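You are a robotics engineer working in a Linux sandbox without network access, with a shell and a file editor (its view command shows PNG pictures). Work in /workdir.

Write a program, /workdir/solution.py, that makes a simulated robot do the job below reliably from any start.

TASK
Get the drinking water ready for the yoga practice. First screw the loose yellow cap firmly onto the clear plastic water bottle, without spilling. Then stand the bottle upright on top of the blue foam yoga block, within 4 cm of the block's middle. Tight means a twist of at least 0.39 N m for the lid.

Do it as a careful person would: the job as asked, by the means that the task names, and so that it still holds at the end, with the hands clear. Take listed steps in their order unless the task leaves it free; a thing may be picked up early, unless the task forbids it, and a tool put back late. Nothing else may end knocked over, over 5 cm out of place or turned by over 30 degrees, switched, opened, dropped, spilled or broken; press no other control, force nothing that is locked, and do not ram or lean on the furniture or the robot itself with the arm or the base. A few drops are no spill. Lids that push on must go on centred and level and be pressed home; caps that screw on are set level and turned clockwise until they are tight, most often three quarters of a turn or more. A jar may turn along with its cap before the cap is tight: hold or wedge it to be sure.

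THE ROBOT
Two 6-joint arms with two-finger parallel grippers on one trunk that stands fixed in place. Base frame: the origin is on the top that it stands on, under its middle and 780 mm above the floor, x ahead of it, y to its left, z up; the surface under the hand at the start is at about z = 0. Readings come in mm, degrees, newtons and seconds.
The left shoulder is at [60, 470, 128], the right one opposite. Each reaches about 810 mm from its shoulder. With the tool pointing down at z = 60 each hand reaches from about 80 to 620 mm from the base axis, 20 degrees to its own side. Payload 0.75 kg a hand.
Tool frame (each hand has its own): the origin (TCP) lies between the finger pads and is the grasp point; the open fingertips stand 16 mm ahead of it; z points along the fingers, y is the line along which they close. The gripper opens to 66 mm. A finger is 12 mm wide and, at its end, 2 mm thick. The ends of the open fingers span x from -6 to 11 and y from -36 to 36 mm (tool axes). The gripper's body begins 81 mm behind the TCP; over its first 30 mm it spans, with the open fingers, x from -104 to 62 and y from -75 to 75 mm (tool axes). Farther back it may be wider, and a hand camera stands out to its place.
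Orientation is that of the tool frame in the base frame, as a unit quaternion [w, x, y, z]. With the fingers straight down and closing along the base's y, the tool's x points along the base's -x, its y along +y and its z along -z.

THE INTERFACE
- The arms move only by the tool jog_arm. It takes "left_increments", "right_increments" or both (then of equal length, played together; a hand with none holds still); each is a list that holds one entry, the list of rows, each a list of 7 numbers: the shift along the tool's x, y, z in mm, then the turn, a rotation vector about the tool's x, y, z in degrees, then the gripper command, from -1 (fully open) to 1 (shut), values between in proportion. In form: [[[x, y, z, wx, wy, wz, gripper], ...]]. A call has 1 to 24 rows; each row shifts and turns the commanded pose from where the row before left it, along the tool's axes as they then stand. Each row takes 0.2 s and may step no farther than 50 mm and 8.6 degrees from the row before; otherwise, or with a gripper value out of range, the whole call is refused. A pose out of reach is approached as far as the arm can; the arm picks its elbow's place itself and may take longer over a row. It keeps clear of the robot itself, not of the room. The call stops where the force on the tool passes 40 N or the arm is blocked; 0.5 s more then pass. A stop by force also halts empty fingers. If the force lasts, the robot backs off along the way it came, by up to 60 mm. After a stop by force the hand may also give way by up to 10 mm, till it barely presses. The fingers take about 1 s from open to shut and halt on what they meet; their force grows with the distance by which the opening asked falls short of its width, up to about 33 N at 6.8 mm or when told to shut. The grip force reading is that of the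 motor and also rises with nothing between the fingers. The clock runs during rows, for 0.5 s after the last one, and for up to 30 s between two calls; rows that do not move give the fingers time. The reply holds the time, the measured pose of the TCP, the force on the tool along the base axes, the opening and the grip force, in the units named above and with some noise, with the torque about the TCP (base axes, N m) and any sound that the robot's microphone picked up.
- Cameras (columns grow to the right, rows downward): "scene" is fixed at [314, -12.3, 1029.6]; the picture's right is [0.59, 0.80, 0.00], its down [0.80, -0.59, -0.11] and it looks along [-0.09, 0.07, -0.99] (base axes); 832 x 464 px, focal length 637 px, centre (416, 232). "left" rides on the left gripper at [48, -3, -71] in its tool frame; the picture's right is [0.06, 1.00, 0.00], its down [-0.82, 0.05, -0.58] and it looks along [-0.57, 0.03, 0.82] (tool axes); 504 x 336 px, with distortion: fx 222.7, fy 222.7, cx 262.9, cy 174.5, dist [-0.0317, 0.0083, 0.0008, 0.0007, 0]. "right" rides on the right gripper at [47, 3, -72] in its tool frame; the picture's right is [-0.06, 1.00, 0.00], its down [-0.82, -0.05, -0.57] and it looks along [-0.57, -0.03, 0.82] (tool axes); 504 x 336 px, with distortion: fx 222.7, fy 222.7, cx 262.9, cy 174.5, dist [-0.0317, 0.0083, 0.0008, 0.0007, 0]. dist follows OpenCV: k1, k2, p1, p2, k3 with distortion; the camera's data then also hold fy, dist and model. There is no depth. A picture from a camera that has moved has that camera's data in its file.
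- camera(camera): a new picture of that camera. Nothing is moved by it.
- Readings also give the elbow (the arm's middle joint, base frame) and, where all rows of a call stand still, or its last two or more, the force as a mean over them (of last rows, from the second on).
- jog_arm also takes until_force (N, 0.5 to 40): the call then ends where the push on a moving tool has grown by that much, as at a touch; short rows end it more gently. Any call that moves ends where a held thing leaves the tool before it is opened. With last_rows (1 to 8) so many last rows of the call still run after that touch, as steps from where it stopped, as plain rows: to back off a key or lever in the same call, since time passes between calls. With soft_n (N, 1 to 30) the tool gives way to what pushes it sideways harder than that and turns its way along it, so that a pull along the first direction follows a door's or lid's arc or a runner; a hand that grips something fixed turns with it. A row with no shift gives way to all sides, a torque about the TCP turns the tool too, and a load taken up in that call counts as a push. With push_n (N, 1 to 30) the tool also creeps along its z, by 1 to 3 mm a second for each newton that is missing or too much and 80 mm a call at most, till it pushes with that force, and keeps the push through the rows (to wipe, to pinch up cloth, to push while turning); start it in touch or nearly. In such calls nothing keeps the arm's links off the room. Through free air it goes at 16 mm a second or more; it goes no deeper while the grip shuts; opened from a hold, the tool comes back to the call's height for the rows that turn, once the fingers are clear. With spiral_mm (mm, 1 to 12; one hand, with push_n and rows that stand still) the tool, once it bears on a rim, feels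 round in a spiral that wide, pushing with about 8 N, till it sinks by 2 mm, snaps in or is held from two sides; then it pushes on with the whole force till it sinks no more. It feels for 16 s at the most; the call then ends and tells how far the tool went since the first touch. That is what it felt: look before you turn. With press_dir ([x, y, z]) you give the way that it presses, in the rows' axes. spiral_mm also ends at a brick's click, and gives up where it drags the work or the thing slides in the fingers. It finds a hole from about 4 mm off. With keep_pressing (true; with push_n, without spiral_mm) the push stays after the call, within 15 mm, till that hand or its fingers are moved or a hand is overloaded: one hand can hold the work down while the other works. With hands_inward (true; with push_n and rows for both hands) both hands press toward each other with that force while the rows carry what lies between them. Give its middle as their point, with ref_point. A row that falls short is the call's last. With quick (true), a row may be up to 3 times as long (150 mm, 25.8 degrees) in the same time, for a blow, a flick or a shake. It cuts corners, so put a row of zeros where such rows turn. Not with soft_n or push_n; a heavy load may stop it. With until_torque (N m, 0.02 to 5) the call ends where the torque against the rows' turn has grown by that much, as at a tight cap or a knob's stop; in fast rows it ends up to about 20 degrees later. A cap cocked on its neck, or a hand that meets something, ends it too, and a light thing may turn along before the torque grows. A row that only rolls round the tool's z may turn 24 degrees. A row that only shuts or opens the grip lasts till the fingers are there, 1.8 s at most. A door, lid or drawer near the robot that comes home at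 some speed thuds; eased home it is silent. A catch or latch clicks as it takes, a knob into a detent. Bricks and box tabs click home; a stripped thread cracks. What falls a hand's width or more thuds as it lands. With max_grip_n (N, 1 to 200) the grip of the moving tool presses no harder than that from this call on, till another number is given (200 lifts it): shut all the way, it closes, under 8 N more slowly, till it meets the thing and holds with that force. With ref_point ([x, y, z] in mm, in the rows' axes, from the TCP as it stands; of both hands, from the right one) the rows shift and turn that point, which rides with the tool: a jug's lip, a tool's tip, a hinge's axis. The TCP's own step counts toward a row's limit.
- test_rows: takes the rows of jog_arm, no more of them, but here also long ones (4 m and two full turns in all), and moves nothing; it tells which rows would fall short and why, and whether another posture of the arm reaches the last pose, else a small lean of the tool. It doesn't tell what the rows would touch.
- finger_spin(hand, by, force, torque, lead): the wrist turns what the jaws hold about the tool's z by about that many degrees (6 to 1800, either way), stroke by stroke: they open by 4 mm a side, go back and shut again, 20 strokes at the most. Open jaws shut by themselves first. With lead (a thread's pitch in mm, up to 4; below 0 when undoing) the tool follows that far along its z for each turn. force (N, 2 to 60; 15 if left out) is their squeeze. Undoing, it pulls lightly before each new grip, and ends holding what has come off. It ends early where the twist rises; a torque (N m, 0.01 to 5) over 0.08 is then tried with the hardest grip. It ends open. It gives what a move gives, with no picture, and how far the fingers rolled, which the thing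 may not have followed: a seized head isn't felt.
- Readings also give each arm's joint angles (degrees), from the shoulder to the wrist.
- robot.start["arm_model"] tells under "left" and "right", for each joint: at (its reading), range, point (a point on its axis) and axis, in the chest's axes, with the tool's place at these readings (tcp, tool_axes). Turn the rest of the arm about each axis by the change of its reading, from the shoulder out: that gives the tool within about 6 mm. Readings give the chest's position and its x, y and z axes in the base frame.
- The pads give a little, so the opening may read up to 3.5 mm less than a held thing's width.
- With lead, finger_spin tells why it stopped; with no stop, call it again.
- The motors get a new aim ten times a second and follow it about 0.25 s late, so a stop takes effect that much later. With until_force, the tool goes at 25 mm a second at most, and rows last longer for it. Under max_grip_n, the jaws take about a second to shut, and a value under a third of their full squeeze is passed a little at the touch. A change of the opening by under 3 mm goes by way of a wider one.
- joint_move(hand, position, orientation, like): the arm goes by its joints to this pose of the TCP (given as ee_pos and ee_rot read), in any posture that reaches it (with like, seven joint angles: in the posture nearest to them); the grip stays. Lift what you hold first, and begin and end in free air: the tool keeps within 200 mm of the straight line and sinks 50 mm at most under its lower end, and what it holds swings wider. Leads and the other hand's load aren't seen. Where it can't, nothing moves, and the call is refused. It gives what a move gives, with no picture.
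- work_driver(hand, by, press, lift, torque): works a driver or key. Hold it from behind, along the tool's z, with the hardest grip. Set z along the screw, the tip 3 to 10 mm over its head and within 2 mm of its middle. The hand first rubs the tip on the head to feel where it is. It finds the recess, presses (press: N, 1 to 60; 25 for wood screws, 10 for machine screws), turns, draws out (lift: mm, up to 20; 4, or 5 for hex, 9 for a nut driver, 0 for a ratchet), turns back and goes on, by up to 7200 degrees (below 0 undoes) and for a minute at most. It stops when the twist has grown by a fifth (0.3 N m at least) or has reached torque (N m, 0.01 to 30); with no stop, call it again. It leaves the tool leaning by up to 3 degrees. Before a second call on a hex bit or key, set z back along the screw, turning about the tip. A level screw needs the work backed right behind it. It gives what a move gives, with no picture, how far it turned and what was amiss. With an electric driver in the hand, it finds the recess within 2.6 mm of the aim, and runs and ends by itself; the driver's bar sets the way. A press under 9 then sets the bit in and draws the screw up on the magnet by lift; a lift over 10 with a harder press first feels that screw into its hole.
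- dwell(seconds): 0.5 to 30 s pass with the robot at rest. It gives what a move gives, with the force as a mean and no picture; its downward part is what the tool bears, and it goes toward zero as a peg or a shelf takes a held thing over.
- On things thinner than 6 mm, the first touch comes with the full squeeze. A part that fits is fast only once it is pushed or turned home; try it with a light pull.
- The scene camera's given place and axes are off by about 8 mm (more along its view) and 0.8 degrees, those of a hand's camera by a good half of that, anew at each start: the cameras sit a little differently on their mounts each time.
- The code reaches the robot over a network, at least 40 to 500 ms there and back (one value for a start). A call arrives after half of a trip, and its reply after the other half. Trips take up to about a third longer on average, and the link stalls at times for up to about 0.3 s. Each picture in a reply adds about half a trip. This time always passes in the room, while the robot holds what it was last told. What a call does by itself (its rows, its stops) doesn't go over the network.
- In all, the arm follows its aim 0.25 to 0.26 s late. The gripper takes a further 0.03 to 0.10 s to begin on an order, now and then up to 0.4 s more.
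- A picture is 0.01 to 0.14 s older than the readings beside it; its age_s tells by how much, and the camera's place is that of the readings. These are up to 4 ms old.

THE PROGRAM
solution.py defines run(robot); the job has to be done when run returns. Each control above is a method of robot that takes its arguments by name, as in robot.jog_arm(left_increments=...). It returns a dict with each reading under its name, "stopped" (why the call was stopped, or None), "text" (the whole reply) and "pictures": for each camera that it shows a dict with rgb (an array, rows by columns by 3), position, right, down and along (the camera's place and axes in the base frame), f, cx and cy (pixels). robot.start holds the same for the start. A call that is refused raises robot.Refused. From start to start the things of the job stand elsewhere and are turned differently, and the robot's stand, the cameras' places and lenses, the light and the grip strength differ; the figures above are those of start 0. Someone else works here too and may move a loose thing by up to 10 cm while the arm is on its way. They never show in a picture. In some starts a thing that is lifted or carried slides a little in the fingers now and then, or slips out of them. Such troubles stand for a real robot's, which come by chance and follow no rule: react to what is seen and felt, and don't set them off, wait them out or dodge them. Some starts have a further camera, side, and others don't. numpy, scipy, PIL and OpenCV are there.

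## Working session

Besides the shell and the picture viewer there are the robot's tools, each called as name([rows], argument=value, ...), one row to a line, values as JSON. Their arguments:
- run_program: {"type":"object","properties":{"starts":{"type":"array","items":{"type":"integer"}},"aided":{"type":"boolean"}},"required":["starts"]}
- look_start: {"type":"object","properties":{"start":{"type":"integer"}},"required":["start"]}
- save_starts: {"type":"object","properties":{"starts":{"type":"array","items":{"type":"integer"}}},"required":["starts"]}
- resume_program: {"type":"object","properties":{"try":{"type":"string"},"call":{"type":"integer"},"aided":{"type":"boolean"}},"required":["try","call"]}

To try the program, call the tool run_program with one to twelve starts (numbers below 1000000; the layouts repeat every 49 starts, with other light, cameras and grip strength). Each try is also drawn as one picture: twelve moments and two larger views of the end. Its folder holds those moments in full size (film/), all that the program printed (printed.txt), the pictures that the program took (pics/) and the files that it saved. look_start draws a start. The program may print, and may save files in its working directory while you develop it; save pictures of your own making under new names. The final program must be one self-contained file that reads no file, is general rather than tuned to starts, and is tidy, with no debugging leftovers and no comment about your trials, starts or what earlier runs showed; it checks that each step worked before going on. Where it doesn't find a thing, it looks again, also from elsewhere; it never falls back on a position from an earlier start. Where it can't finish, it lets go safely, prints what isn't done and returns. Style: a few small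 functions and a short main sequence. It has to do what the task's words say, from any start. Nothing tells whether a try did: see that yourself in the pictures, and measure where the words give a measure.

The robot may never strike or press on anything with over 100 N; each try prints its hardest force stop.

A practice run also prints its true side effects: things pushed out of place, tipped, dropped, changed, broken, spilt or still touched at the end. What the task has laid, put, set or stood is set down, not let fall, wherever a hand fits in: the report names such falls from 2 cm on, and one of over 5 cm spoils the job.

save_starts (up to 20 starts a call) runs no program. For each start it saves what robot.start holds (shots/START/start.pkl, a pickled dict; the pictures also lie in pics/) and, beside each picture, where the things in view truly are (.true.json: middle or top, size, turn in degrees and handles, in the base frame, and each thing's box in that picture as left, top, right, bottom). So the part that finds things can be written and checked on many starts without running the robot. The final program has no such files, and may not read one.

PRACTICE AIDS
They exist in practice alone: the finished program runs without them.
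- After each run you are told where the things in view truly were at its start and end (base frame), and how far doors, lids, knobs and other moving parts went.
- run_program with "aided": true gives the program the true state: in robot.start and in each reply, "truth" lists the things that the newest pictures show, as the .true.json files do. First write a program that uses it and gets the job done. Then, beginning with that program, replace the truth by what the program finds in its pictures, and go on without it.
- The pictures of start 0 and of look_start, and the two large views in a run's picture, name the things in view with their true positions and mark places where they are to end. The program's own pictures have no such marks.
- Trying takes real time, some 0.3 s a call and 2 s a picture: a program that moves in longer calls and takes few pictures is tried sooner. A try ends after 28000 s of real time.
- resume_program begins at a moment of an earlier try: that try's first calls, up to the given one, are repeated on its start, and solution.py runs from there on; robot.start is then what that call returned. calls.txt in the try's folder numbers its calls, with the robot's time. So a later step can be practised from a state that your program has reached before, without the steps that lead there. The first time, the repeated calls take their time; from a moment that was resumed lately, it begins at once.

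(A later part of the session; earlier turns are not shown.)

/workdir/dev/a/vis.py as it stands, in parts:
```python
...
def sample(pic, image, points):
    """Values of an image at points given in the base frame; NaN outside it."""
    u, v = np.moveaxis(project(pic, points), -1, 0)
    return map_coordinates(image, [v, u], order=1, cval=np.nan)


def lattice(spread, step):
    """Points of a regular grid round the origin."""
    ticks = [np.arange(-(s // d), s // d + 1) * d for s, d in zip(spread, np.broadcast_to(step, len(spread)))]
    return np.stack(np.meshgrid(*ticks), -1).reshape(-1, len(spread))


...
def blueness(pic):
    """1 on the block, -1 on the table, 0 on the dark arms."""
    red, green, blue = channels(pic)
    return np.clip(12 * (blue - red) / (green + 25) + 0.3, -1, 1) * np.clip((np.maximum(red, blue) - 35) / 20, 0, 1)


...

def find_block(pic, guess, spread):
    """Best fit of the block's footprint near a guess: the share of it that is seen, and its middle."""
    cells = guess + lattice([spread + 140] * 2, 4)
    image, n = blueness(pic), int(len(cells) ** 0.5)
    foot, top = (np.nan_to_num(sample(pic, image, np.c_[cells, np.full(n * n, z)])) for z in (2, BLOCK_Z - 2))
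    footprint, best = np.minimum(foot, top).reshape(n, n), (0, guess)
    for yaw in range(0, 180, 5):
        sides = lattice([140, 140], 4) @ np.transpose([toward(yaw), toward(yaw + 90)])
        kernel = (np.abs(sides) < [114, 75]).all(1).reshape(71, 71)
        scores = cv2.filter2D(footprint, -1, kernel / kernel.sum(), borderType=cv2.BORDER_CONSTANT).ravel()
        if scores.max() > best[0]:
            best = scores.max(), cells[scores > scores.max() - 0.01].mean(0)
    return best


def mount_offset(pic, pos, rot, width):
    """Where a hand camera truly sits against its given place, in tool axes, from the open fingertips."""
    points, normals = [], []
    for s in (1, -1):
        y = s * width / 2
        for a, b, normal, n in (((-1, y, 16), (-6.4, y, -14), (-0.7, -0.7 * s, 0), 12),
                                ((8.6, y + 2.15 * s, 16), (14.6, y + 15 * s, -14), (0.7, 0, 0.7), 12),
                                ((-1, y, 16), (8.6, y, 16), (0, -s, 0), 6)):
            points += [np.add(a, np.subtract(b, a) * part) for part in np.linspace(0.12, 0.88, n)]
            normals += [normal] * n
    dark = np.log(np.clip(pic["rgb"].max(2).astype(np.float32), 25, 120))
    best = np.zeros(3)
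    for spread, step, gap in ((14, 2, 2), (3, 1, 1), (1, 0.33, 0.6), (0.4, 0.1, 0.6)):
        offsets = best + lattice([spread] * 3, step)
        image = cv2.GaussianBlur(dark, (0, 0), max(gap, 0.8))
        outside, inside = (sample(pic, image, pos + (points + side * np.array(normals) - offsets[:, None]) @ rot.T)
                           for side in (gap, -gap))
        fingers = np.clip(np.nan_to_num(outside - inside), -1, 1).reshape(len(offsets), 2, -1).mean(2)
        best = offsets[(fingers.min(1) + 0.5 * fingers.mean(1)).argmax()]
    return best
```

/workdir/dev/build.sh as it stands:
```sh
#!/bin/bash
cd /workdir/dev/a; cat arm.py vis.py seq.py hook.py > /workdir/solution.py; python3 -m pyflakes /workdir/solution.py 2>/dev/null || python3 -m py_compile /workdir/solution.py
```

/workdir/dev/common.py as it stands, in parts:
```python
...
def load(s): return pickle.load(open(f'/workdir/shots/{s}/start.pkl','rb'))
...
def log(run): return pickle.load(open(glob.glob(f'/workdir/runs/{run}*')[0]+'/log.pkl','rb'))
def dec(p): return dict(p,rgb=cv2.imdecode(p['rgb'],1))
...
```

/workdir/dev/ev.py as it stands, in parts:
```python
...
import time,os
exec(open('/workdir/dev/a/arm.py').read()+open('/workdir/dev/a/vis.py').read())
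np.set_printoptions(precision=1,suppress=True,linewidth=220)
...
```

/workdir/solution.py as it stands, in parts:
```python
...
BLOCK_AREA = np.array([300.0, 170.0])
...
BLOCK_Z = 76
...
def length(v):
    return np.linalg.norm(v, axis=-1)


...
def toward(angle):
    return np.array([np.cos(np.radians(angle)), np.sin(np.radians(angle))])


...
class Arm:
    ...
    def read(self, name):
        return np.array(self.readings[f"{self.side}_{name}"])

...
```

View /workdir/dev/m.png

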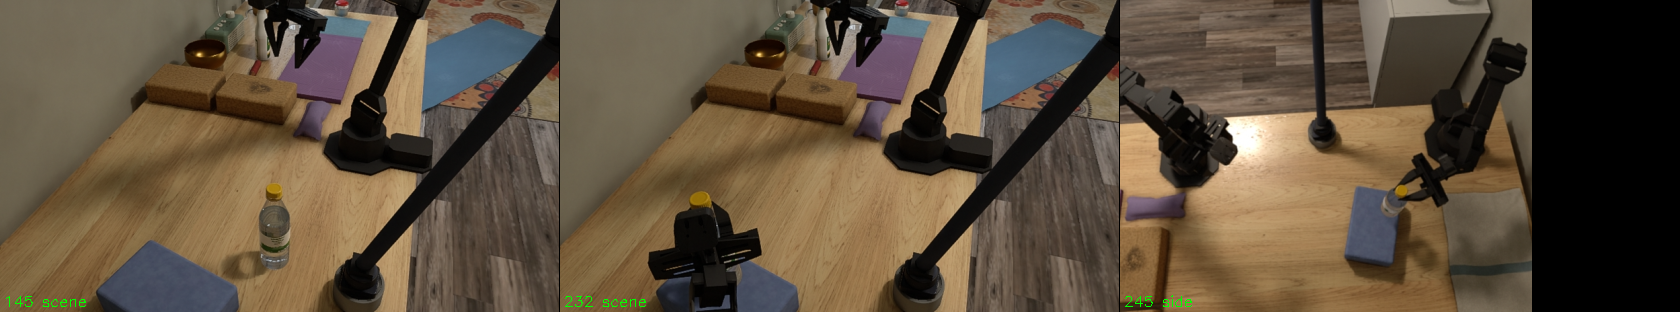

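```bash
cd /workdir/dev; export OMP_NUM_THREADS=1; python3 - <<'E'
p='a/vis.py'; s=open(p).read()
a=s.index("def find_block"); b=s.index("def mount_offset")
s=s[:a]+'''def find_block(pic, guess):
    """Best fit of the block's footprint, of like fits the nearest to a guess: the share that is seen, and its middle."""
    cells = BLOCK_AREA + lattice([420, 420], 4)
    image, n = blueness(pic), int(len(cells) ** 0.5)
    foot, top = (np.nan_to_num(sample(pic, image, np.c_[cells, np.full(n * n, z)])) for z in (2, BLOCK_Z - 2))
    footprint, best = np.minimum(foot, top).reshape(n, n), (0, guess)
    for yaw in range(0, 180, 5):
        sides = lattice([140, 140], 4) @ np.transpose([toward(yaw), toward(yaw + 90)])
        kernel = (np.abs(sides) < [114, 75]).all(1).reshape(71, 71)
        scores = cv2.filter2D(footprint, -1, kernel / kernel.sum(), borderType=cv2.BORDER_CONSTANT).ravel()
        scores -= np.minimum(length(cells - guess), 80) / PULL
        if scores.max() > best[0]:
            best = scores.max(), cells[scores > scores.max() - 0.01].mean(0)
    return best


'''+s[b:]
open(p,'w').write(s)
E
./build.sh; cat > t27.py <<'E'
import sys; sys.path.insert(0,'/workdir')
import solution as S
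from common import *
rows=[]
for path in sorted([r for i in sys.argv[1].split(',') for r in glob.glob(f'/workdir/runs/{i}_*')]):
    L=pickle.load(open(path+'/log.pkl','rb')); known=None; k=0
    for e in L:
        w=[a for t,a in e.get('notes',[]) if t=='way']
        if not w or k>6: continue
        k+=1
        (c,p),=e['pics'].items(); p=dec(p); K=np.array(e['truth']['foam yoga block']['centre'][:2]); C=np.array(e['truth']['lid']['centre'][:2])
        if known is None: known=w[-1][3]
        o=[]
        for S.PULL in (1e9,3000,1500):
            sh,b=S.find_block(p,known); o+=[sh,np.linalg.norm((b-w[-1][1][:2])-(K-C))]
        rows.append([path.split('start')[-1],e['n'],c,*o])
rows.sort(key=lambda r:r[3])
for r in rows[:16]: print(*[('%.2f'%x if isinstance(x,(float,np.floating)) else x) for x in r])
A=np.array([r[3:] for r in rows]); m=A[:,0]>0.2
print(len(A),np.percentile(A[m][:,[1,3,5]],[50,90,100],axis=0).round(1))
E
python3 t27.py 036,034,031
```

```text
66 304 scene 0 6.57 0 6.57 0 6.57
68 231 scene 0 11.18 0 11.18 0 11.18
267953 275 scene 0.06 50.79 0.04 45.99 0.03 44.92
267953 244 scene 0.06 52.56 0.05 47.51 0.03 8.02
881268 203 scene 0.07 2.97 0.07 2.97 0.07 2.97
267953 257 scene 0.10 63.16 0.08 56.96 0.07 54.87
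267953 232 scene 0.11 58.87 0.09 4.41 0.09 4.41
83 233 scene 0.12 5.80 0.12 5.80 0.12 6.35
33 300 scene 0.13 5.67 0.13 5.42 0.13 6.46
33 303 scene 0.15 5.14 0.15 5.14 0.15 6.19
30514 306 scene 0.19 0.35 0.19 0.35 0.19 1.19
30514 292 scene 0.20 1.78 0.20 1.78 0.19 1.78
33 289 scene 0.20 4.45 0.20 4.45 0.20 4.45
881268 281 scene 0.21 3.30 0.21 3.30 0.21 3.30
27 318 scene 0.21 2.01 0.21 2.01 0.21 2.01
683804 333 scene 0.22 1.49 0.22 1.49 0.22 2.16
169 [[ 3.9  3.8  3.8]
 [ 9.   9.1  9.1]
 [28.4 28.8 28.8]]
```

```bash
cd /workdir/dev; cat build.sh; wc -l a/*.py; cat a/arm.py
```

```text
#!/bin/bash
cd /workdir/dev/a; cat arm.py vis.py seq.py hook.py > /workdir/solution.py; python3 -m pyflakes /workdir/solution.py 2>/dev/null || python3 -m py_compile /workdir/solution.py
   91 a/aided1.py
   35 a/aided2.py
  164 a/arm.py
   41 a/exp.py
   39 a/hook.py
  458 a/seq.py
  141 a/vis.py
  969 total
"""Screws the yellow cap onto the water bottle and stands the bottle on the yoga block.

The left hand, held level, carries and steadies the bottle; the right hand, pointing down, handles the cap.
Lengths are in mm, angles in degrees, places in the base frame.
"""
from collections import namedtuple

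import cv2
import numpy as np
from scipy.ndimage import map_coordinates
from scipy.spatial.transform import Rotation

UP = np.array([0.0, 0.0, 1.0])
SHOULDER = {"left": np.array([60.0, 470.0]), "right": np.array([60.0, -470.0])}
WORK_AREA = np.array([300.0, -100.0])
BLOCK_AREA = np.array([300.0, 170.0])
CAP_REST = np.array([296.0, -360.0])
TRUNK = 90
LEFT_REACH = 650
LEFT_LIMIT = 695
RIGHT_REACH = 440
OPEN = 66
NECK_Z = 198
TOP_Z = 211
BLOCK_Z = 76
STILL = [0] * 6
PAD_MIDDLE = 2.5
SLANT = 5
TRIES = 5


class Failed(Exception):
    """A step did not work."""


def length(v):
    return np.linalg.norm(v, axis=-1)


def unit(v):
    return v / length(v)[..., None]


def bearing(v):
    return np.degrees(np.arctan2(v[1], v[0]))


def toward(angle):
    return np.array([np.cos(np.radians(angle)), np.sin(np.radians(angle))])


def turned(rotvec):
    return Rotation.from_rotvec(rotvec, degrees=True).as_matrix()


def tool(yaw, pitch):
    """Tool axes for a heading and a pitch (0 is level, 90 straight down)."""
    return turned([0, 0, yaw]) @ turned([0, 90 + pitch, 0])


class Arm:
    """One arm, steered by its readings. lean is the hand's measured tilt against them, in the arm's own axes."""

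    def __init__(self, robot, side, readings):
        self.robot, self.side, self.readings = robot, side, readings
        self.shoulder, self.opening, self.lean, self.released = SHOULDER[side], OPEN, np.zeros(3), WORK_AREA
        self.mount = mount_offset(readings["pictures"][side], self.pos, self.rot, self.read("width"))

    def read(self, name):
        return np.array(self.readings[f"{self.side}_{name}"])

    @property
    def pos(self):
        return self.read("ee_pos")

    @property
    def rot(self):
        return Rotation.from_quat(np.roll(self.read("ee_rot"), -1)).as_matrix()

    @property
    def roll(self):
        return self.read("joint angles")[6]

    @property
    def holding(self):
        return self.opening == 0 and self.read("width") > 18

    @property
    def tilt(self):
        return turned(turned([0, 0, self.heading(self.pos)]) @ self.lean)

    def heading(self, place):
        return bearing(place[:2] - self.shoulder)

    def reach(self, place):
        return length(place[..., :2] - self.shoulder)

    def stance(self, place):
        """Axes for holding the bottle: steep for the right hand, level for the left, which turns aside near its
        shoulder to keep the elbow from swinging back."""
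        if self.side == "right":
            return tool(self.heading(place), 70)
        return tool(self.heading(place) - np.clip((470 - self.reach(place)) / 4, 0, 44), 0)

    def out(self, heading, reach, z):
        return np.r_[self.shoulder + reach * toward(heading), z]

    def turn_to(self, rot):
        return Rotation.from_matrix(rot @ (self.tilt @ self.rot).T).as_rotvec(degrees=True)

    def jog(self, rows, **options):
        rows = [[*map(float, row), 1 - 2 * self.opening / OPEN] for row in rows]
        for i in range(0, len(rows), 24):
            reply = self.robot.jog_arm(**{f"{self.side}_increments": [rows[i:i + 24]]}, **options)
            self.readings.update(reply)
            if reply["stopped"]:
                return reply["stopped"]

    def shift(self, delta, turn=(0, 0, 0), pace=30):
        """Shifts and turns the hand, both in base axes, by at most pace mm a row."""
        n = int(max(length(delta) / pace, length(turn) / min(7, pace / 3))) + 1
        step, twist = np.divide(delta, n), np.divide(turn, n)
        axes = [turned(twist * i) @ self.rot for i in range(n)]
        stopped = self.jog([[*step @ a, *twist @ a] for a in axes])
        if stopped:
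            raise Failed(stopped)

    def move(self, pos, rot, within=1.5, pace=30):
        """Goes to a pose, and corrects what the soft joints leave over."""
        for _ in range(7):
            delta, turn = pos - self.pos, self.turn_to(rot)
            if length(delta) < within and length(turn) < max(1, within / 2):
                return
            self.shift(delta, turn, pace)

    def descend(self, pos, rot):
        """Comes down to a pose, or till the hand bears on something, with no turning back: joint friction would
        then push it aside."""
        heights = [np.inf] * 3 + [self.pos[2]]
        for _ in range(40):
            delta = pos - self.pos
            if delta[2] > -1.5 or (heights[-4] - heights[-1] < 3 and self.read("contact_force")[2] > 7):
                return
            self.shift(np.r_[delta[:2], max(delta[2], -7)], self.turn_to(rot), pace=4)
            heights.append(self.pos[2])

    def roll_to(self, angle):
        """Turns the last joint to an angle."""
        turn = angle - self.roll
        n = int(abs(turn) / 20) + 1
        self.jog([[0, 0, 0, 0, 0, turn / n]] * n)

    def grip(self, opening):
        self.opening = opening
        if self.jog([STILL] * 2):
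            self.jog([STILL] * 2)
        return self.read("width")

    def look(self):
        """A picture from the hand, with the camera's place put right."""
        pic = dict(self.robot.camera(camera=self.side)["pictures"][self.side])
        pic["position"] = self.pos + self.tilt @ (pic["position"] - self.pos + self.rot @ self.mount)
        pic.update({axis: self.tilt @ pic[axis] for axis in ("right", "down", "along")})
        return pic
```

```bash
cd /workdir/dev; cat a/vis.py; cat a/hook.py
```

```text
def project(pic, points):
    """Pixel places of points given in the base frame."""
    c = (points - pic["position"]) @ np.transpose([pic["right"], pic["down"], pic["along"]])
    xy = c[..., :2] / np.maximum(c[..., 2:], 1)
    r2 = np.minimum((xy ** 2).sum(-1, keepdims=True), 4)
    k1, k2 = pic.get("dist", [0, 0])[:2]
    return xy * (1 + k1 * r2 + k2 * r2 ** 2) * [pic["f"], pic.get("fy", pic["f"])] + [pic["cx"], pic["cy"]]


def sample(pic, image, points):
    """Values of an image at points given in the base frame; NaN outside it."""
    u, v = np.moveaxis(project(pic, points), -1, 0)
    return map_coordinates(image, [v, u], order=1, cval=np.nan)


def lattice(spread, step):
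    """Points of a regular grid round the origin."""
    ticks = [np.arange(-(s // d), s // d + 1) * d for s, d in zip(spread, np.broadcast_to(step, len(spread)))]
    return np.stack(np.meshgrid(*ticks), -1).reshape(-1, len(spread))


def channels(pic):
    return cv2.split(cv2.GaussianBlur(pic["rgb"].astype(np.float32), (0, 0), 0.6))


def yellowness(pic):
    red, green, blue = channels(pic)
    yellow = np.minimum.reduce([green, 0.85 * red, 2.7 * green - red]) - blue
    return np.clip((yellow / (green + 25) - 0.05) / 0.65, 0, 1)


def greyness(pic):
    """High on the clear bottle, low on wood, NaN on dark and on blue things."""
    red, green, blue = channels(pic)
    return np.where((red > 45) & (blue < 1.05 * red), 1 - 2 * yellowness(pic), np.nan)


def blueness(pic):
    """1 on the block, -1 on the table, 0 on the dark arms."""
    red, green, blue = channels(pic)
    return np.clip(12 * (blue - red) / (green + 25) + 0.3, -1, 1) * np.clip((np.maximum(red, blue) - 35) / 20, 0, 1)


Round = namedtuple("Round", "colour z radius half_height arc edge filling")
RING = Round(yellowness, 201, 15.5, 2.5, 100, 0.8, (2, 0))
RING_EDGE = RING._replace(arc=50, filling=(1, 1))
CAP = Round(yellowness, 6.5, 15.5, 5.5, 173, 0.8, (0, 1))
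TOP = CAP._replace(z=TOP_Z)
HELD_CAP = CAP._replace(filling=(1, 1))
HEAD = Round(yellowness, 213.5, 15.5, 2.5, 100, 0.8, (0.7, 1.5))
BODY = Round(greyness, 75, 31, 66, 173, 3, (1, 1))


def outline_fit(pic, image, shape, places):
    """How well, from 0 to 1, an upright cylinder's outline shows at each place (x, y, z, sideways lean)."""
    centre, lean = places[:, None, :3], np.radians(places[:, None, 3:])
    view = pic["position"] - centre
    near, above = unit(view * [1, 1, 0]), np.sign(view[..., 2:])
    up = UP * np.cos(lean) + np.cross(UP, near) * np.sin(lean)
    angles = np.radians(np.linspace(-shape.arc, shape.arc, 25))[:, None]
    radial = near * np.cos(angles) + np.cross(up, near) * np.sin(angles)
    facing = np.clip(((radial * view).sum(-1, keepdims=True) - shape.radius) / 10, -1, 1)
    edge = centre + shape.radius * radial - shape.half_height * facing * above * up
    gap = np.maximum(shape.edge, length(view)[..., None] / pic["f"])
    outward = gap * above * unit(np.cross(np.cross(up, radial), view))
    contrast = np.nan_to_num(sample(pic, image, edge - outward) - sample(pic, image, edge + outward))
    middle = np.nan_to_num(sample(pic, image, centre + 0.3 * shape.radius * radial[:, ::4])).mean(1)
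    return np.clip(contrast / 0.3, -1, 1).mean(1) * np.minimum(1, np.interp(middle, (0, 1), shape.filling))


def refine(pic, image, shape, place, upright):
    """Improves a fit in ever finer steps; of equally good outlines it takes the outermost."""
    for size in (3, 2, 2, 1, 1, 0.6, 0.4, 0.2):
        view = place[:3] - pic["position"]
        across = 0.6 * unit(np.cross(UP, view))
        axes = np.eye(4)[:2] if upright else np.c_[[across, np.cross(across, unit(view)), view / 40, 0 * UP], [0, 0, 0, 1.5]]
        places = place + size * lattice([2] * len(axes), 1) @ axes
        places = places[abs(places[:, 3]) < 10]
        scores = outline_fit(pic, image, shape, places)
        index = (scores / length(places[:, :3] - pic["position"])).argmax()
        place = places[index]
    return scores[index], place[:3], place[3]


def find_round(pic, shape, guess, spread, height=0):
    """Best fit of a round thing within spread (sideways) and height of a guess: score, centre and lean."""
    image = shape.colour(pic)
    view = guess - pic["position"]
    step = shape.radius / 6
    stride = np.clip(step * length(view) / (abs(view[2]) + 1), step, length(view) / 20)
    points = guess + lattice((spread, spread, height), (stride, step, step)) @ turned([0, 0, bearing(view)]).T
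    points = points[length(points[:, :2]) > TRUNK]
    reach = 2 * int(20 * pic["f"] / length(view)) + 1
    points = points[sample(pic, cv2.dilate(np.nan_to_num(image), np.ones((reach, reach))), points) > 0.5]
    if len(points) == 0:
        return 0, guess, 0
    places = np.vstack([np.c_[points, np.full(len(points), lean)] for lean in ((-6, 0, 6) if height else (0,))])
    scores = np.concatenate([outline_fit(pic, image, shape, part) for part in np.array_split(places, len(places) // 4000 + 1)])
    seeds = places[np.argsort(-scores / length(places[:, :3] - pic["position"]) ** 0.4)[:6]]
    fits = [refine(pic, image, shape, seed, height == 0) for seed in seeds]
    return max(fits, key=lambda fit: fit[0] / length(fit[1] - pic["position"]) ** 0.4)


def find_block(pic, guess):
    """Best fit of the block's footprint, of like fits the nearest to a guess: the share that is seen, and its middle."""
    cells = BLOCK_AREA + lattice([420, 420], 4)
    image, n = blueness(pic), int(len(cells) ** 0.5)
    foot, top = (np.nan_to_num(sample(pic, image, np.c_[cells, np.full(n * n, z)])) for z in (2, BLOCK_Z - 2))
    footprint, best = np.minimum(foot, top).reshape(n, n), (0, guess)
    for yaw in range(0, 180, 5):
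        sides = lattice([140, 140], 4) @ np.transpose([toward(yaw), toward(yaw + 90)])
        kernel = (np.abs(sides) < [114, 75]).all(1).reshape(71, 71)
        scores = cv2.filter2D(footprint, -1, kernel / kernel.sum(), borderType=cv2.BORDER_CONSTANT).ravel()
        scores -= np.minimum(length(cells - guess), 80) / PULL
        if scores.max() > best[0]:
            best = scores.max(), cells[scores > scores.max() - 0.01].mean(0)
    return best


def mount_offset(pic, pos, rot, width):
    """Where a hand camera truly sits against its given place, in tool axes, from the open fingertips."""
    points, normals = [], []
    for s in (1, -1):
        y = s * width / 2
        for a, b, normal, n in (((-1, y, 16), (-6.4, y, -14), (-0.7, -0.7 * s, 0), 12),
                                ((8.6, y + 2.15 * s, 16), (14.6, y + 15 * s, -14), (0.7, 0, 0.7), 12),
                                ((-1, y, 16), (8.6, y, 16), (0, -s, 0), 6)):
            points += [np.add(a, np.subtract(b, a) * part) for part in np.linspace(0.12, 0.88, n)]
            normals += [normal] * n
    dark = np.log(np.clip(pic["rgb"].max(2).astype(np.float32), 25, 120))
    best = np.zeros(3)
    for spread, step, gap in ((14, 2, 2), (3, 1, 1), (1, 0.33, 0.6), (0.4, 0.1, 0.6)):
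        offsets = best + lattice([spread] * 3, step)
        image = cv2.GaussianBlur(dark, (0, 0), max(gap, 0.8))
        outside, inside = (sample(pic, image, pos + (points + side * np.array(normals) - offsets[:, None]) @ rot.T)
                           for side in (gap, -gap))
        fingers = np.clip(np.nan_to_num(outside - inside), -1, 1).reshape(len(offsets), 2, -1).mean(2)
        best = offsets[(fingers.min(1) + 0.5 * fingers.mean(1)).argmax()]
    return best


import pickle
np.set_printoptions(precision=1, suppress=True, linewidth=220)
class Spy:
    def __init__(s, robot):
        s._r = robot; s.start = robot.start; s.Refused = robot.Refused; s.truth = {}; s.last = dict(robot.start); s.tag = 'start'; s.n = 0; s.log = []
        s._note('start', {}, robot.start)
    def _note(s, name, kw, r):
        for t in r.get('truth') or []: s.truth[t['name']] = dict(t, n=s.n)
        s.last.update({k: v for k, v in r.items() if k.startswith(('left_', 'right_')) or k == 't'})
        pics = {c: dict(p, rgb=cv2.imencode('.png', p['rgb'])[1]) for c, p in (r.get('pictures') or {}).items()}
        extra = {k: v for k, v in r.items() if not k.startswith(('left_', 'right_', 'chest')) and k not in ('t', 'text', 'pictures', 'truth', 'arm_model') and v}
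        s.log.append(dict(n=s.n, call=name, tag=s.tag, kw=kw, pics=pics, truth=dict(s.truth), extra=extra, text=r.get('text'), read={k: v for k, v in s.last.items() if k.startswith(('left_', 'right_')) or k == 't'}))
        extra = {k: v for k, v in extra.items() if 'stops so far' not in k and 'joints allow' not in k and 'head pan' not in k and 'joints allow' not in str(v)}
        if extra and name != 'start': NOTES.append('   ! %d %s %s' % (s.n, name, str(extra.get('stopped') or extra)[:260]))
        s.n += 1
    def __getattr__(s, name):
        def call(**kw):
            r = getattr(s._r, name)(**kw); s._note(name, kw, r); return r
        return call
    def tell(s, tag, h=None):
        g = lambda k: (s.truth[k]['centre'], s.truth[k].get('yaw'), s.truth[k].get('tilt')) if k in s.truth else None
        print(s.n - 1, tag, *( [np.array(s.last[h + '_ee_pos']), 'w', s.last[h + '_width'], 'Mz', s.last[h + '_moment'][2], 'q7', s.last[h + '_joint angles'][6]] if h else []), 'B', g('water bottle'), 'C', g('lid'))
_run = run
NOTES = []
def note(tag, *a):
    g = lambda k: '%s %s/%s' % (np.array(SPY.truth[k]['centre']).astype(int), SPY.truth[k].get('tilt'), int(SPY.truth[k].get('yaw', 0))) if k in SPY.truth else ''
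    line = ' '.join([str(SPY.n - 1), tag] + ['%.2f' % x if isinstance(x, (float, np.floating)) or getattr(x, 'ndim', 1) == 0 else str(x) for x in a]) + ' | B %s C %s' % (g('water bottle'), g('lid'))
    if tag in ('way', 'go', 'over', 'end', 'stood'): line += ' K ' + g('foam yoga block')
    NOTES.append(line); SPY.log[-1]['tag'] = SPY.log[-1]['tag'] or tag; SPY.log[-1].setdefault('notes', []).append((tag, a))
def run(robot):
    global SPY
    SPY = Spy(robot); SPY.tag = ''
    try: _run(SPY)
    except Exception as e:
        import traceback; NOTES.append(traceback.format_exc()); print('CRASH', SPY.n, repr(e)[:150], [f.name for f in traceback.extract_tb(e.__traceback__)][2:])
    finally:
        pickle.dump(SPY.log, open('log.pkl', 'wb')); open('notes.txt', 'w').write('\n'.join(NOTES) + '\n')
```

```bash
cd /workdir/dev; cat a/seq.py
```

```text
def swing_level(left):
    """Takes the left hand aside by its joints, as rows would flip the wrist on the way."""
    quat = np.roll(Rotation.from_matrix(tool(0, 0)).as_quat(), 1)
    left.readings.update(left.robot.joint_move(hand="left", position=left.out(0, 400, 380).tolist(),
                                               orientation=quat.tolist(), like=[0, -20, 0, 110, 0, 0, 0]))


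def park(left):
    """Lifts the open left hand clear of the bottle and takes it aside."""
    heading, reach = left.heading(left.pos), left.reach(left.pos)
    for place in (left.out(heading, min(reach, 660), 380), left.out(0, 400, 380)):
        left.move(place, left.stance(place), within=15)


def lookout(right, heading=52):
    """Draws the right hand back to where it overlooks the table and hides little of it."""
    right.move(right.out(heading, 260, 380), tool(heading, 75), within=15, pace=45)


def fixed_views(robot):
    return (robot.camera(camera=name)["pictures"][name] for name in ("scene", "side") if name in robot.start["pictures"])


def views(right):
    """Pictures from the fixed cameras, again and again with the right arm elsewhere, and last from that hand."""
    yield from fixed_views(right.robot)
    for heading in (10, 75):
        lookout(right, heading)
        yield from fixed_views(right.robot)
    for heading in (75, 52, 30, 10):
        lookout(right, heading)
        yield right.look()


def survey(right, name, shape, least, near=WORK_AREA, spread=320):
    """Rough place of a thing on the table."""
    for pic in views(right):
        if shape is None:
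            score, place = find_block(pic, BLOCK_AREA, 280)
        else:
            score, place, _ = find_round(pic, shape, np.r_[near, shape.z], spread)
        note('survey', name, score, place)
        if score > least:
            return place[:2]
    raise Failed(f"the {name} was not found")


def face_neck(left, mark, neck, back, spread, within):
    """Lines the open left hand up with the neck, a given way before it, by a yellow mark on it: ring or cap."""
    above = (mark.z - NECK_Z) * UP
    for _ in range(4):
        axes = left.stance(neck)
        left.move(neck - back * axes[:, 2], axes, within=within / 2, pace=10 + back / 5)
        score, centre, lean = find_round(left.look(), mark, neck + above, spread, min(spread, 35))
        note('ring' if mark is RING else 'head', back, score, centre - above, 'lean', lean, 'rel', (centre - above - left.pos) @ axes)
        if score < 0.6:
            raise Failed("the left hand does not see the bottle's neck")
        neck = centre - above
        if back > 0 and mark is RING:
            left.lean[0] -= lean / 3
        if length(((neck - left.pos) @ axes - [0, 0, back]) * [0.6, 1, 0.6]) < within:
            break
    return neck


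def reach_neck(left, mark, neck, afar):
    """Brings the open left fingers round the neck."""
    approach = [(np.clip(left.reach(neck) - 370, 90, 150), 130, 20), (70, 110, 6)] if afar else []
    for back, spread, within in approach + [(35, 30, 4), (0, 15, 3)]:
        neck = face_neck(left, mark, neck, back, spread, within)
    return neck


def mark_height(arm, mark):
    """Height of the held bottle's yellow mark above the TCP."""
    pic, heights = arm.look(), mark.z - NECK_Z + np.arange(-35, 20, 0.5)
    places = np.c_[arm.pos + np.outer(heights, UP), 0 * heights]
    scores = outline_fit(pic, yellowness(pic), mark._replace(arc=50), places)
    note('height', heights[scores.argmax()], scores.max(), arm.pos, arm.read('width'), arm.read('contact_force')[2])
    return heights[scores.argmax()]


def grip_neck(arm):
    if not 18 < arm.grip(0) < 34:
        raise Failed("the fingers missed the neck")


def carry(arm, mark, goal):
    """Takes the held bottle to a place in short stages, upward first. False where it slips on the way."""
    held, stage = mark_height(arm, mark), 4
    for _ in range(60):
        ahead = goal - arm.pos
        if length(ahead) < 5:
            return True
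        stage = 4 if ahead[2] > 5 else min(20, stage + 3)
        ahead[:2] *= 0 if ahead[2] > 5 else min(1, stage / length(ahead[:2]))
        ahead[2] = np.clip(ahead[2], -10, 10)
        arm.shift(ahead, arm.turn_to(arm.stance(arm.pos + ahead)), pace=7)
        if not arm.holding or mark_height(arm, mark) < held - 8:
            return False
    return False


def set_down(arm):
    """Lowers the bottle, if it is still held, till it stands, and lets go, sinking to get clear of the neck's flange."""
    if arm.holding:
        arm.descend(np.r_[arm.pos[:2], NECK_Z - 50], arm.stance(arm.pos))
    if arm.opening == 0:
        arm.look(); note('down', arm.pos, arm.read('contact_force')[2])
        arm.released, arm.opening = arm.pos, OPEN
        arm.shift(-4 * UP if arm.read("width") < 34 else 0 * UP, pace=3)
    arm.grip(OPEN)


def way_to_spot(left, right, bottle, cap, block):
    """Shortest way for the bottle to a spot that both hands reach well, with room round it; zero if it gains little."""
    ways = lattice([280, 280], 5)
    spots, path = bottle + ways, bottle + np.linspace(0.2, 1, 5)[:, None, None] * ways
    reach = np.maximum(0, [right.reach(spots) - RIGHT_REACH, 3 * (left.reach(spots) - LEFT_REACH)]).sum(0)
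    crowding = np.maximum(0, [150 - length(spots - cap), 190 - length(spots - CAP_REST), 175 - spots[:, 0],
                              75 - length(path - cap).min(0), 175 - length(path - block).min(0)]).sum(0)
    cost = length(ways) + 10 * reach + 20 * crowding
    return ways[np.where(ways.any(1), cost, cost - 250).argmin()]


def fetch_bottle(left, right, mark, bottle, cap, block):
    """Brings a bottle that is too far for the left hand nearer with the right, held from above."""
    top = np.r_[bottle, mark.z]
    axes = right.stance(top)
    for back, spread in ((130, 110), (70, 25), (40, 12)):
        right.move(top - back * axes[:, 2], axes, within=3)
        top = see(right, "bottle's top", mark, top, spread)
    right.descend(np.r_[top[:2], NECK_Z + 8], axes)
    try:
        grip_neck(right)
        carry(right, mark, right.pos + np.r_[way_to_spot(left, right, bottle, cap, block), 14])
        set_down(right)
    finally:
        right.grip(OPEN)
    free_right(left, right)


def find_bottle(left, right, cap, block):
    """The open bottle's place, once it is within the left hand's reach."""
    for _ in range(4):
        bottle = survey(right, "bottle", BODY, 0.5)
        if left.reach(bottle) < LEFT_LIMIT:
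            return bottle
        fetch_bottle(left, right, RING, bottle, cap, block)
    raise Failed("the bottle stays out of reach")


def bring_bottle(left, right, cap, block):
    """Carries the open bottle to a good spot, just clear of the table. Ends with open fingers round its neck."""
    neck = reach_neck(left, RING, np.r_[find_bottle(left, right, cap, block), NECK_Z], afar=True)
    for _ in range(6):
        bottle = survey(right, "bottle", BODY, 0.4, neck[:2], 65)
        way = way_to_spot(left, right, bottle, cap, block)
        note('spot', way)
        if not way.any():
            return neck, bottle
        grip_neck(left)
        carry(left, RING, left.pos + np.r_[way, 14])
        set_down(left)
        neck = reach_neck(left, RING, np.r_[left.released[:2], neck[2]], afar=False)
    raise Failed("the bottle keeps slipping")


def steady(left, neck):
    """Holds the bottle down by its shoulder, clear of the right hand."""
    left.descend(neck - 40 * UP, left.stance(neck))
    if not 38 < left.grip(0) < 62:
        raise Failed("the left fingers missed the bottle")
    left.shift(-12 * UP)
    note('steady', left.pos, left.read('width'), left.read('contact_force'))


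def see(right, name, shape, place, spread):
    score, place, _ = find_round(right.look(), shape, place, spread)
    note(name, score, place, right.pos)
    if score < 0.4:
        raise Failed(f"the right hand does not see the {name}")
    return place


def down(right, place, roll):
    """Axes for the right hand pointing down at a place, with its last joint at roll."""
    return tool(right.heading(place) - roll, 90)


def touch_down(right):
    """Presses lightly downward till the hand sinks no more."""
    for _ in range(5):
        height = right.pos[2]
        right.jog([STILL] * 8, push_n=3)
        if right.pos[2] > height - 0.7:
            return


def check_cap(right):
    if not 28.4 < right.read("width") < 34:
        raise Failed("the cap is not well in the fingers")


def pick_cap(right, bottle, cap):
    """Finds the cap from two heights, which also gives the hand's tilt, and grips it from above."""
    cap = np.r_[cap, CAP.z]
    roll = np.clip((right.heading(cap) - bearing(cap[:2] - bottle) + 180) % 360 - 180, -140, 140)
    axes = down(right, cap, roll)
    right.move(cap + 270 * UP, down(right, cap, 0), within=15)
    right.roll_to(roll)
    right.move(cap + 165 * UP, axes, within=3)
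    high = see(right, "cap", CAP, cap, 130)
    if length(high[:2] - bottle) < 90:
        raise Failed("the cap lies too near the bottle")
    if length(high - cap) > 25:
        right.move(high + 165 * UP, axes, within=3)
        high = see(right, "cap", CAP, high, 25)
    right.move(high + 55 * UP, axes, within=3)
    cap = see(right, "cap", CAP, high, 18)
    slope = np.degrees((high - cap) / 110) @ turned([0, 0, right.heading(cap)])
    right.lean += [-slope[1], slope[0], 0]
    note('lean', right.lean)
    right.grip(50)
    right.descend(cap - PAD_MIDDLE * axes[:, 0] + 34 * UP, axes)
    cap = see(right, "cap", CAP, cap, 12)
    right.descend(cap - PAD_MIDDLE * axes[:, 0] + 18 * UP, axes)
    touch_down(right)
    note('touch', right.pos, right.read('contact_force'))
    right.grip(0)
    right.move(np.r_[cap[:2], 40], axes, within=8, pace=10)
    note('capgrip', right.pos, right.read('width'))
    check_cap(right)


def lay_cap_aside(right):
    """Lays the held cap on the table, out of the left hand's way, and works it off a finger that it clings to."""
    axes = down(right, CAP_REST, right.roll)
    for z in (right.pos[2], 40):
        right.move(np.r_[CAP_REST, z], axes, within=10, pace=15)
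    right.descend(np.r_[CAP_REST, 19], axes)
    right.look(); note('laid', right.pos)
    for _ in range(5):
        right.grip(46)
        right.grip(OPEN)
        cap = find_round(right.look(), HELD_CAP, np.r_[right.pos[:2], CAP.z], 25)[1]
        note('free', (cap - right.pos) @ right.rot)
        if abs((cap - right.pos) @ right.rot[:, 1]) < 13:
            return


def cap_and_ring(right, ring):
    """Places of the held cap and of the ring under it; where the cap hides the ring, the ring's last place."""
    pic = right.look()
    cap = find_round(pic, HELD_CAP, right.pos - 9.5 * UP, 12)[1]
    outline = project(pic, cap + np.c_[16.5 * toward(np.arange(0, 360, 15)).T, np.full(24, -6)])
    pic["rgb"] = cv2.fillConvexPoly(pic["rgb"].copy(), outline.round().astype(np.int32), (0, 0, 0))
    score, seen, _ = find_round(pic, RING_EDGE, ring, 10)
    note('pair', score, (cap - right.pos) @ right.rot, (cap - seen) @ right.rot)
    return cap, seen if score > 0.75 else ring


def hover_cap(right, bottle):
    """Brings the held cap, slanted, just over the neck and a little short of its middle. Gives the ring's place."""
    right.roll_to(-150)
    right.move(np.r_[right.pos[:2], 290], down(right, right.pos, -150), within=15)
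    check_cap(right)
    flat = down(right, bottle, -150)
    axes, ring = flat @ turned([0, SLANT, 0]), np.r_[bottle, RING.z]
    right.move(ring - 25 * flat[:, 0] + 80 * UP, axes, within=4, pace=20)
    ring = see(right, "neck", RING, ring, 60)
    right.move(ring - 9 * flat[:, 0] + 65 * UP, axes, within=2, pace=10)
    for above in (55, 42):
        cap, ring = cap_and_ring(right, ring)
        right.descend(ring + (right.pos - cap) * [1, 1, 0] - 6 * flat[:, 0] + above * UP, axes)
    check_cap(right)
    return ring


def seat_cap(right, ring):
    """Slides the cap along the rim, steered by the camera, till its low edge hooks the neck; then levels it."""
    touch_down(right)
    rim, first = right.pos[2], np.r_[ring[:2], right.pos[2] - 28]
    ring = first
    for _ in range(16):
        cap, ring = cap_and_ring(right, ring)
        ahead, aside, _ = (ring - cap) * [1, 1, 0] @ right.rot
        note('slide', SLANT, np.r_[ahead, aside], right.pos[2] - rim, right.read('contact_force'))
        if right.pos[2] < rim - 3.5 or ahead < -6 or length(ring - first) > 10:
            break
        right.jog([[0.7 if abs(aside) < 2 else 0, np.clip(aside / 4, -0.5, 0.5), 0, 0, 0, 0]] * 4, push_n=3)
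    right.jog([[-0.5, 0, 0, 0, -SLANT / 6, 0]] * 6 + [STILL] * 4, push_n=3, ref_point=[0, 0, 12])
    right.look(); note('seated', right.pos, right.read('width'), SLANT, right.pos[2] - rim, right.read('contact_force'))
    if right.pos[2] > rim - 3.8:
        raise Failed("the cap does not go onto the neck")


def screw_cap(left, right):
    """Turns the cap till both wrists feel it tight, taking a new grip where the wrist runs out."""
    height, start, twists = right.pos[2], right.roll, [0]
    right.jog([[0, 0, 0, 0, 0, 7]] * 24, until_torque=0.25, push_n=5)
    while max(twists) < 0.6 and sum(twist > 0.3 for twist in twists) < 9 and len(twists) < 50:
        turn = right.roll - start
        if turn < 200 and (twists[-1] > 0.35 or right.pos[2] > height + 1 - min(turn, 170) / 100):
            right.roll_to(start - 15)
            raise Failed("the cap does not take the thread")
        if right.roll > 160:
            right.grip(46)
            right.roll_to(40)
            right.grip(0)
            start -= 120
        right.jog([[0, 0, 0, 0, 0, 3 if twists[-1] > 0.15 else 8]])
        twists.append((right.read("moment")[2] - left.read("moment")[2]) / 2)
        if twists[-1] > 0.5: right.look()
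        note('turn', right.roll - start, right.pos, right.read('moment')[2], left.read('moment')[2], right.read('width'), left.read('width'))
    right.grip(50)
    if max(twists) < 0.45:
        raise Failed("the cap does not get tight")


def free_right(left, right):
    """Draws the right hand back; a cap that it still holds goes on the table, unless it is fast on the bottle."""
    fast = right.holding and right.pos[2] > NECK_Z and right.jog([[0, 0, -4, 0, 0, 0]] * 16)
    if right.holding and not fast:
        lay_cap_aside(right)
    right.grip(max(right.opening, 50))
    right.move(np.r_[right.pos[:2], 300], right.tilt @ right.rot, within=15, pace=15)
    right.grip(OPEN)
    right.roll_to(0)
    lookout(right)


def free_left(left, right):
    set_down(left)
    park(left)


def close_bottle(left, right):
    cap, block = survey(right, "cap", CAP, 0.7), survey(right, "block", None, 0.45)
    if length(cap - CAP_REST) > 40:
        bottle = find_bottle(left, right, cap, block)
        if length(cap - bottle) < 120:
            _, bottle = bring_bottle(left, right, cap, block)
            park(left)
        pick_cap(right, bottle, cap)
        free_right(left, right)
    neck, bottle = bring_bottle(left, right, CAP_REST, block)
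    steady(left, neck)
    pick_cap(right, bottle, CAP_REST)
    seat_cap(right, hover_cap(right, bottle))
    screw_cap(left, right)


def see_both(pics, near, bases):
    """The capped bottle's foot and the way from there to the block's middle, both from one picture, or None.

    bases are the heights that the foot may have: the first if it is over the block, else the last.
    """
    for pic in pics:
        share, block = find_block(pic, BLOCK_AREA, 280)
        for base in bases:
            score, cap, _ = find_round(pic, TOP, np.r_[near, TOP.z + base], 170)
            note('way', score, cap, share, block)
            if share > 0.1 and score > 0.55 and (base == bases[-1] or length(cap[:2] - block) < 95):
                return np.r_[cap[:2], base], block - cap[:2]


def see_standing(left, right):
    seen = see_both(views(right), left.released[:2], [BLOCK_Z, 0])
    if not seen:
        raise Failed("the bottle and the block were not seen together")
    return seen


def lift_onto_block(left, way, base):
    """Carries the held bottle low up to the block, then up and over its middle."""
    goal = left.pos + np.r_[way, BLOCK_Z + 20 - base]
    stops = [left.pos + np.r_[way * (1 - 190 / length(way)), 14]] if length(way) > 200 else [left.pos]
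    for stop in stops + [np.r_[stops[0][:2], goal[2]]]:
        if not carry(left, HEAD, stop):
            raise Failed("the bottle slid in the fingers")
    for _ in range(6):
        if carry(left, HEAD, goal):
            seen = see_both(fixed_views(left.robot), left.pos[:2], [BLOCK_Z + 20])
            note('over', left.pos, seen)
            if not seen or length(seen[1]) < 35:
                return
            goal[:2] = left.pos[:2] + seen[1]
        elif left.holding:
            goal[2] += 10
        else:
            raise Failed("the bottle slipped out of the fingers")


def place_bottle(left, bottle, way):
    """Sets the bottle down on the block, and again where it comes to stand off the middle."""
    neck = bottle + NECK_Z * UP
    for turn in range(3):
        reach_neck(left, HEAD, neck, afar=turn == 0)
        grip_neck(left)
        bottle, way = see_both(fixed_views(left.robot), left.pos[:2], [bottle[2]]) or (bottle, way)
        note('go', way)
        lift_onto_block(left, way, bottle[2])
        set_down(left)
        seen = see_both(fixed_views(left.robot), left.pos[:2], [BLOCK_Z])
        note('stood', seen)
        if not seen or length(seen[1]) < 22:
            break
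        (bottle, way), neck = seen, left.released
    park(left)


def stand_on_block(left, right):
    bottle, way = see_standing(left, right)
    if left.reach(bottle) > LEFT_LIMIT:
        fetch_bottle(left, right, TOP, bottle[:2], CAP_REST, bottle[:2] + way)
        bottle, way = see_standing(left, right)
    if length(way) > 30:
        place_bottle(left, bottle, way)
        bottle, way = see_standing(left, right)
    note('end', way)
    if length(way) > 30:
        raise Failed("the bottle does not stand in the block's middle")


def worked(step, left, right):
    try:
        step(left, right)
        return True
    except (Failed, left.robot.Refused) as error:
        print(f"{step.__name__}: {error}"); note('FAILED', str(error))
        return False


def attempt(step, left, right):
    """Runs a step and frees both hands; where it fails, begins it anew."""
    for _ in range(TRIES):
        done = worked(step, left, right)
        for free in (free_right, free_left):
            any(worked(free, left, right) for _ in range(3))
        if done:
            return True
    return False


def run(robot):
    global LEFT
    readings = dict(robot.start)
    left, right = Arm(robot, "left", readings), Arm(robot, "right", readings)
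    LEFT = left
    lookout(right)
    swing_level(left)
    if not attempt(close_bottle, left, right):
        print("Not done: the cap is not on tight, and the bottle is not on the block.")
    elif not attempt(stand_on_block, left, right):
        print("Not done: the closed bottle does not stand in the middle of the block.")
```

```bash
cd /workdir/dev; cp -r a a_old4; python3 - <<'E'
import re
p='a/vis.py'; s=open(p).read()
s=s.replace('''def find_block(pic, guess):
    """Best fit of the block's footprint, of like fits the nearest to a guess: the share that is seen, and its middle."""''','''def find_block(pic):
    """Best fit of the block's footprint: the share of it that is seen, and its middle."""''')
s=s.replace("footprint, best = np.minimum(foot, top).reshape(n, n), (0, guess)","footprint, best = np.minimum(foot, top).reshape(n, n), (0, BLOCK_AREA)")
s=s.replace("        scores -= np.minimum(length(cells - guess), 80) / PULL\n","")
open(p,'w').write(s)
p='a/seq.py'; s=open(p).read()
s=s.replace("find_block(pic, BLOCK_AREA, 280)","find_block(pic)")
s=s.replace("if share > 0.1 and","if share > 0.2 and")
open(p,'w').write(s)
E
diff a_old3/vis.py a/vis.py; ./build.sh; cat summ.py; ls runs 2>/dev/null | tail -3; ls /workdir; ls /workdir/runs | tail -3
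```

```text
49a50
> TOP = CAP._replace(z=TOP_Z)
105,107c106,108
< def find_block(pic, guess, spread):
<     """Best fit of the block's footprint near a guess: the share of it that is seen, and its middle."""
<     cells = guess + lattice([spread + 140] * 2, 4)
---
> def find_block(pic):
>     """Best fit of the block's footprint: the share of it that is seen, and its middle."""
>     cells = BLOCK_AREA + lattice([420, 420], 4)
110c111
<     footprint, best = np.minimum(foot, top).reshape(n, n), (0, guess)
---
>     footprint, best = np.minimum(foot, top).reshape(n, n), (0, BLOCK_AREA)
import sys,glob,pickle,numpy as np
np.set_printoptions(precision=0,suppress=True,linewidth=250)
for path in sorted([r for i in sys.argv[1].split(',') for r in glob.glob(f'/workdir/runs/{i}_*')],key=lambda r:int(r.split('start')[1])):
    L=pickle.load(open(path+'/log.pkl','rb')); N=[(t,a,e) for e in L for t,a in e.get('notes',[])]
    g=lambda tag:[(a,e) for t,a,e in N if t==tag]
    mn=lambda tag,i:'%.2f'%min([a[i] for a,e in g(tag)]) if g(tag) else '-'
    T=L[-1]['truth']; o=path.split('/')[-1]
    if 'water bottle' in T and 'foam yoga block' in T:
        B,K,C=(np.array(T[k]['centre']) for k in('water bottle','foam yoga block','lid'))
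        o+=' off %.0f z %.0f cap %.0f'%(np.linalg.norm((B-K)[:2]),B[2],C[2]-B[2])
        tilts=[e['truth']['water bottle']['tilt'] for e in L if 'water bottle' in e['truth']]; o+=' maxtilt %d'%max(tilts)
    tw=[(a[2]-a[3])/2 for a,e in g('turn')]
    if tw: o+=' twist %.2f@%.0f free %.2f n%d'%(max(tw),g('turn')[-1][0][0],tw[0],sum(t>0.3 for t in tw))
    o+=f" | ring {mn('ring',1)} head {mn('head',1)} cap {mn('cap',0)} neck {mn('neck',0)} ht {mn('height',1)} views {len(g('survey'))},{len(g('way'))}"
    if g('pair'): o+=' held %.0f slides %d'%(g('pair')[-1][0][1][0],len(g('slide')))
    sl=[(e['n'],h[0]) for e in L for h in('left','right') if h+'_increments' in e['kw'] and e['kw'][h+'_increments'][0][-1][6]==1 and e['read'][h+'_finger_force']<10]
    if sl: o+=f' SLIP{sl}'
    if g('end'): o+=' end %s'%g('end')[-1][0][0]
    print(o,len(L),[ (e['n'],a[0][:40]) for a,e in g('FAILED')] or '')
__pycache__
dev
pics
runs
shots
solution.py
start0
036_start881268
036_start967227
036_start988330
```

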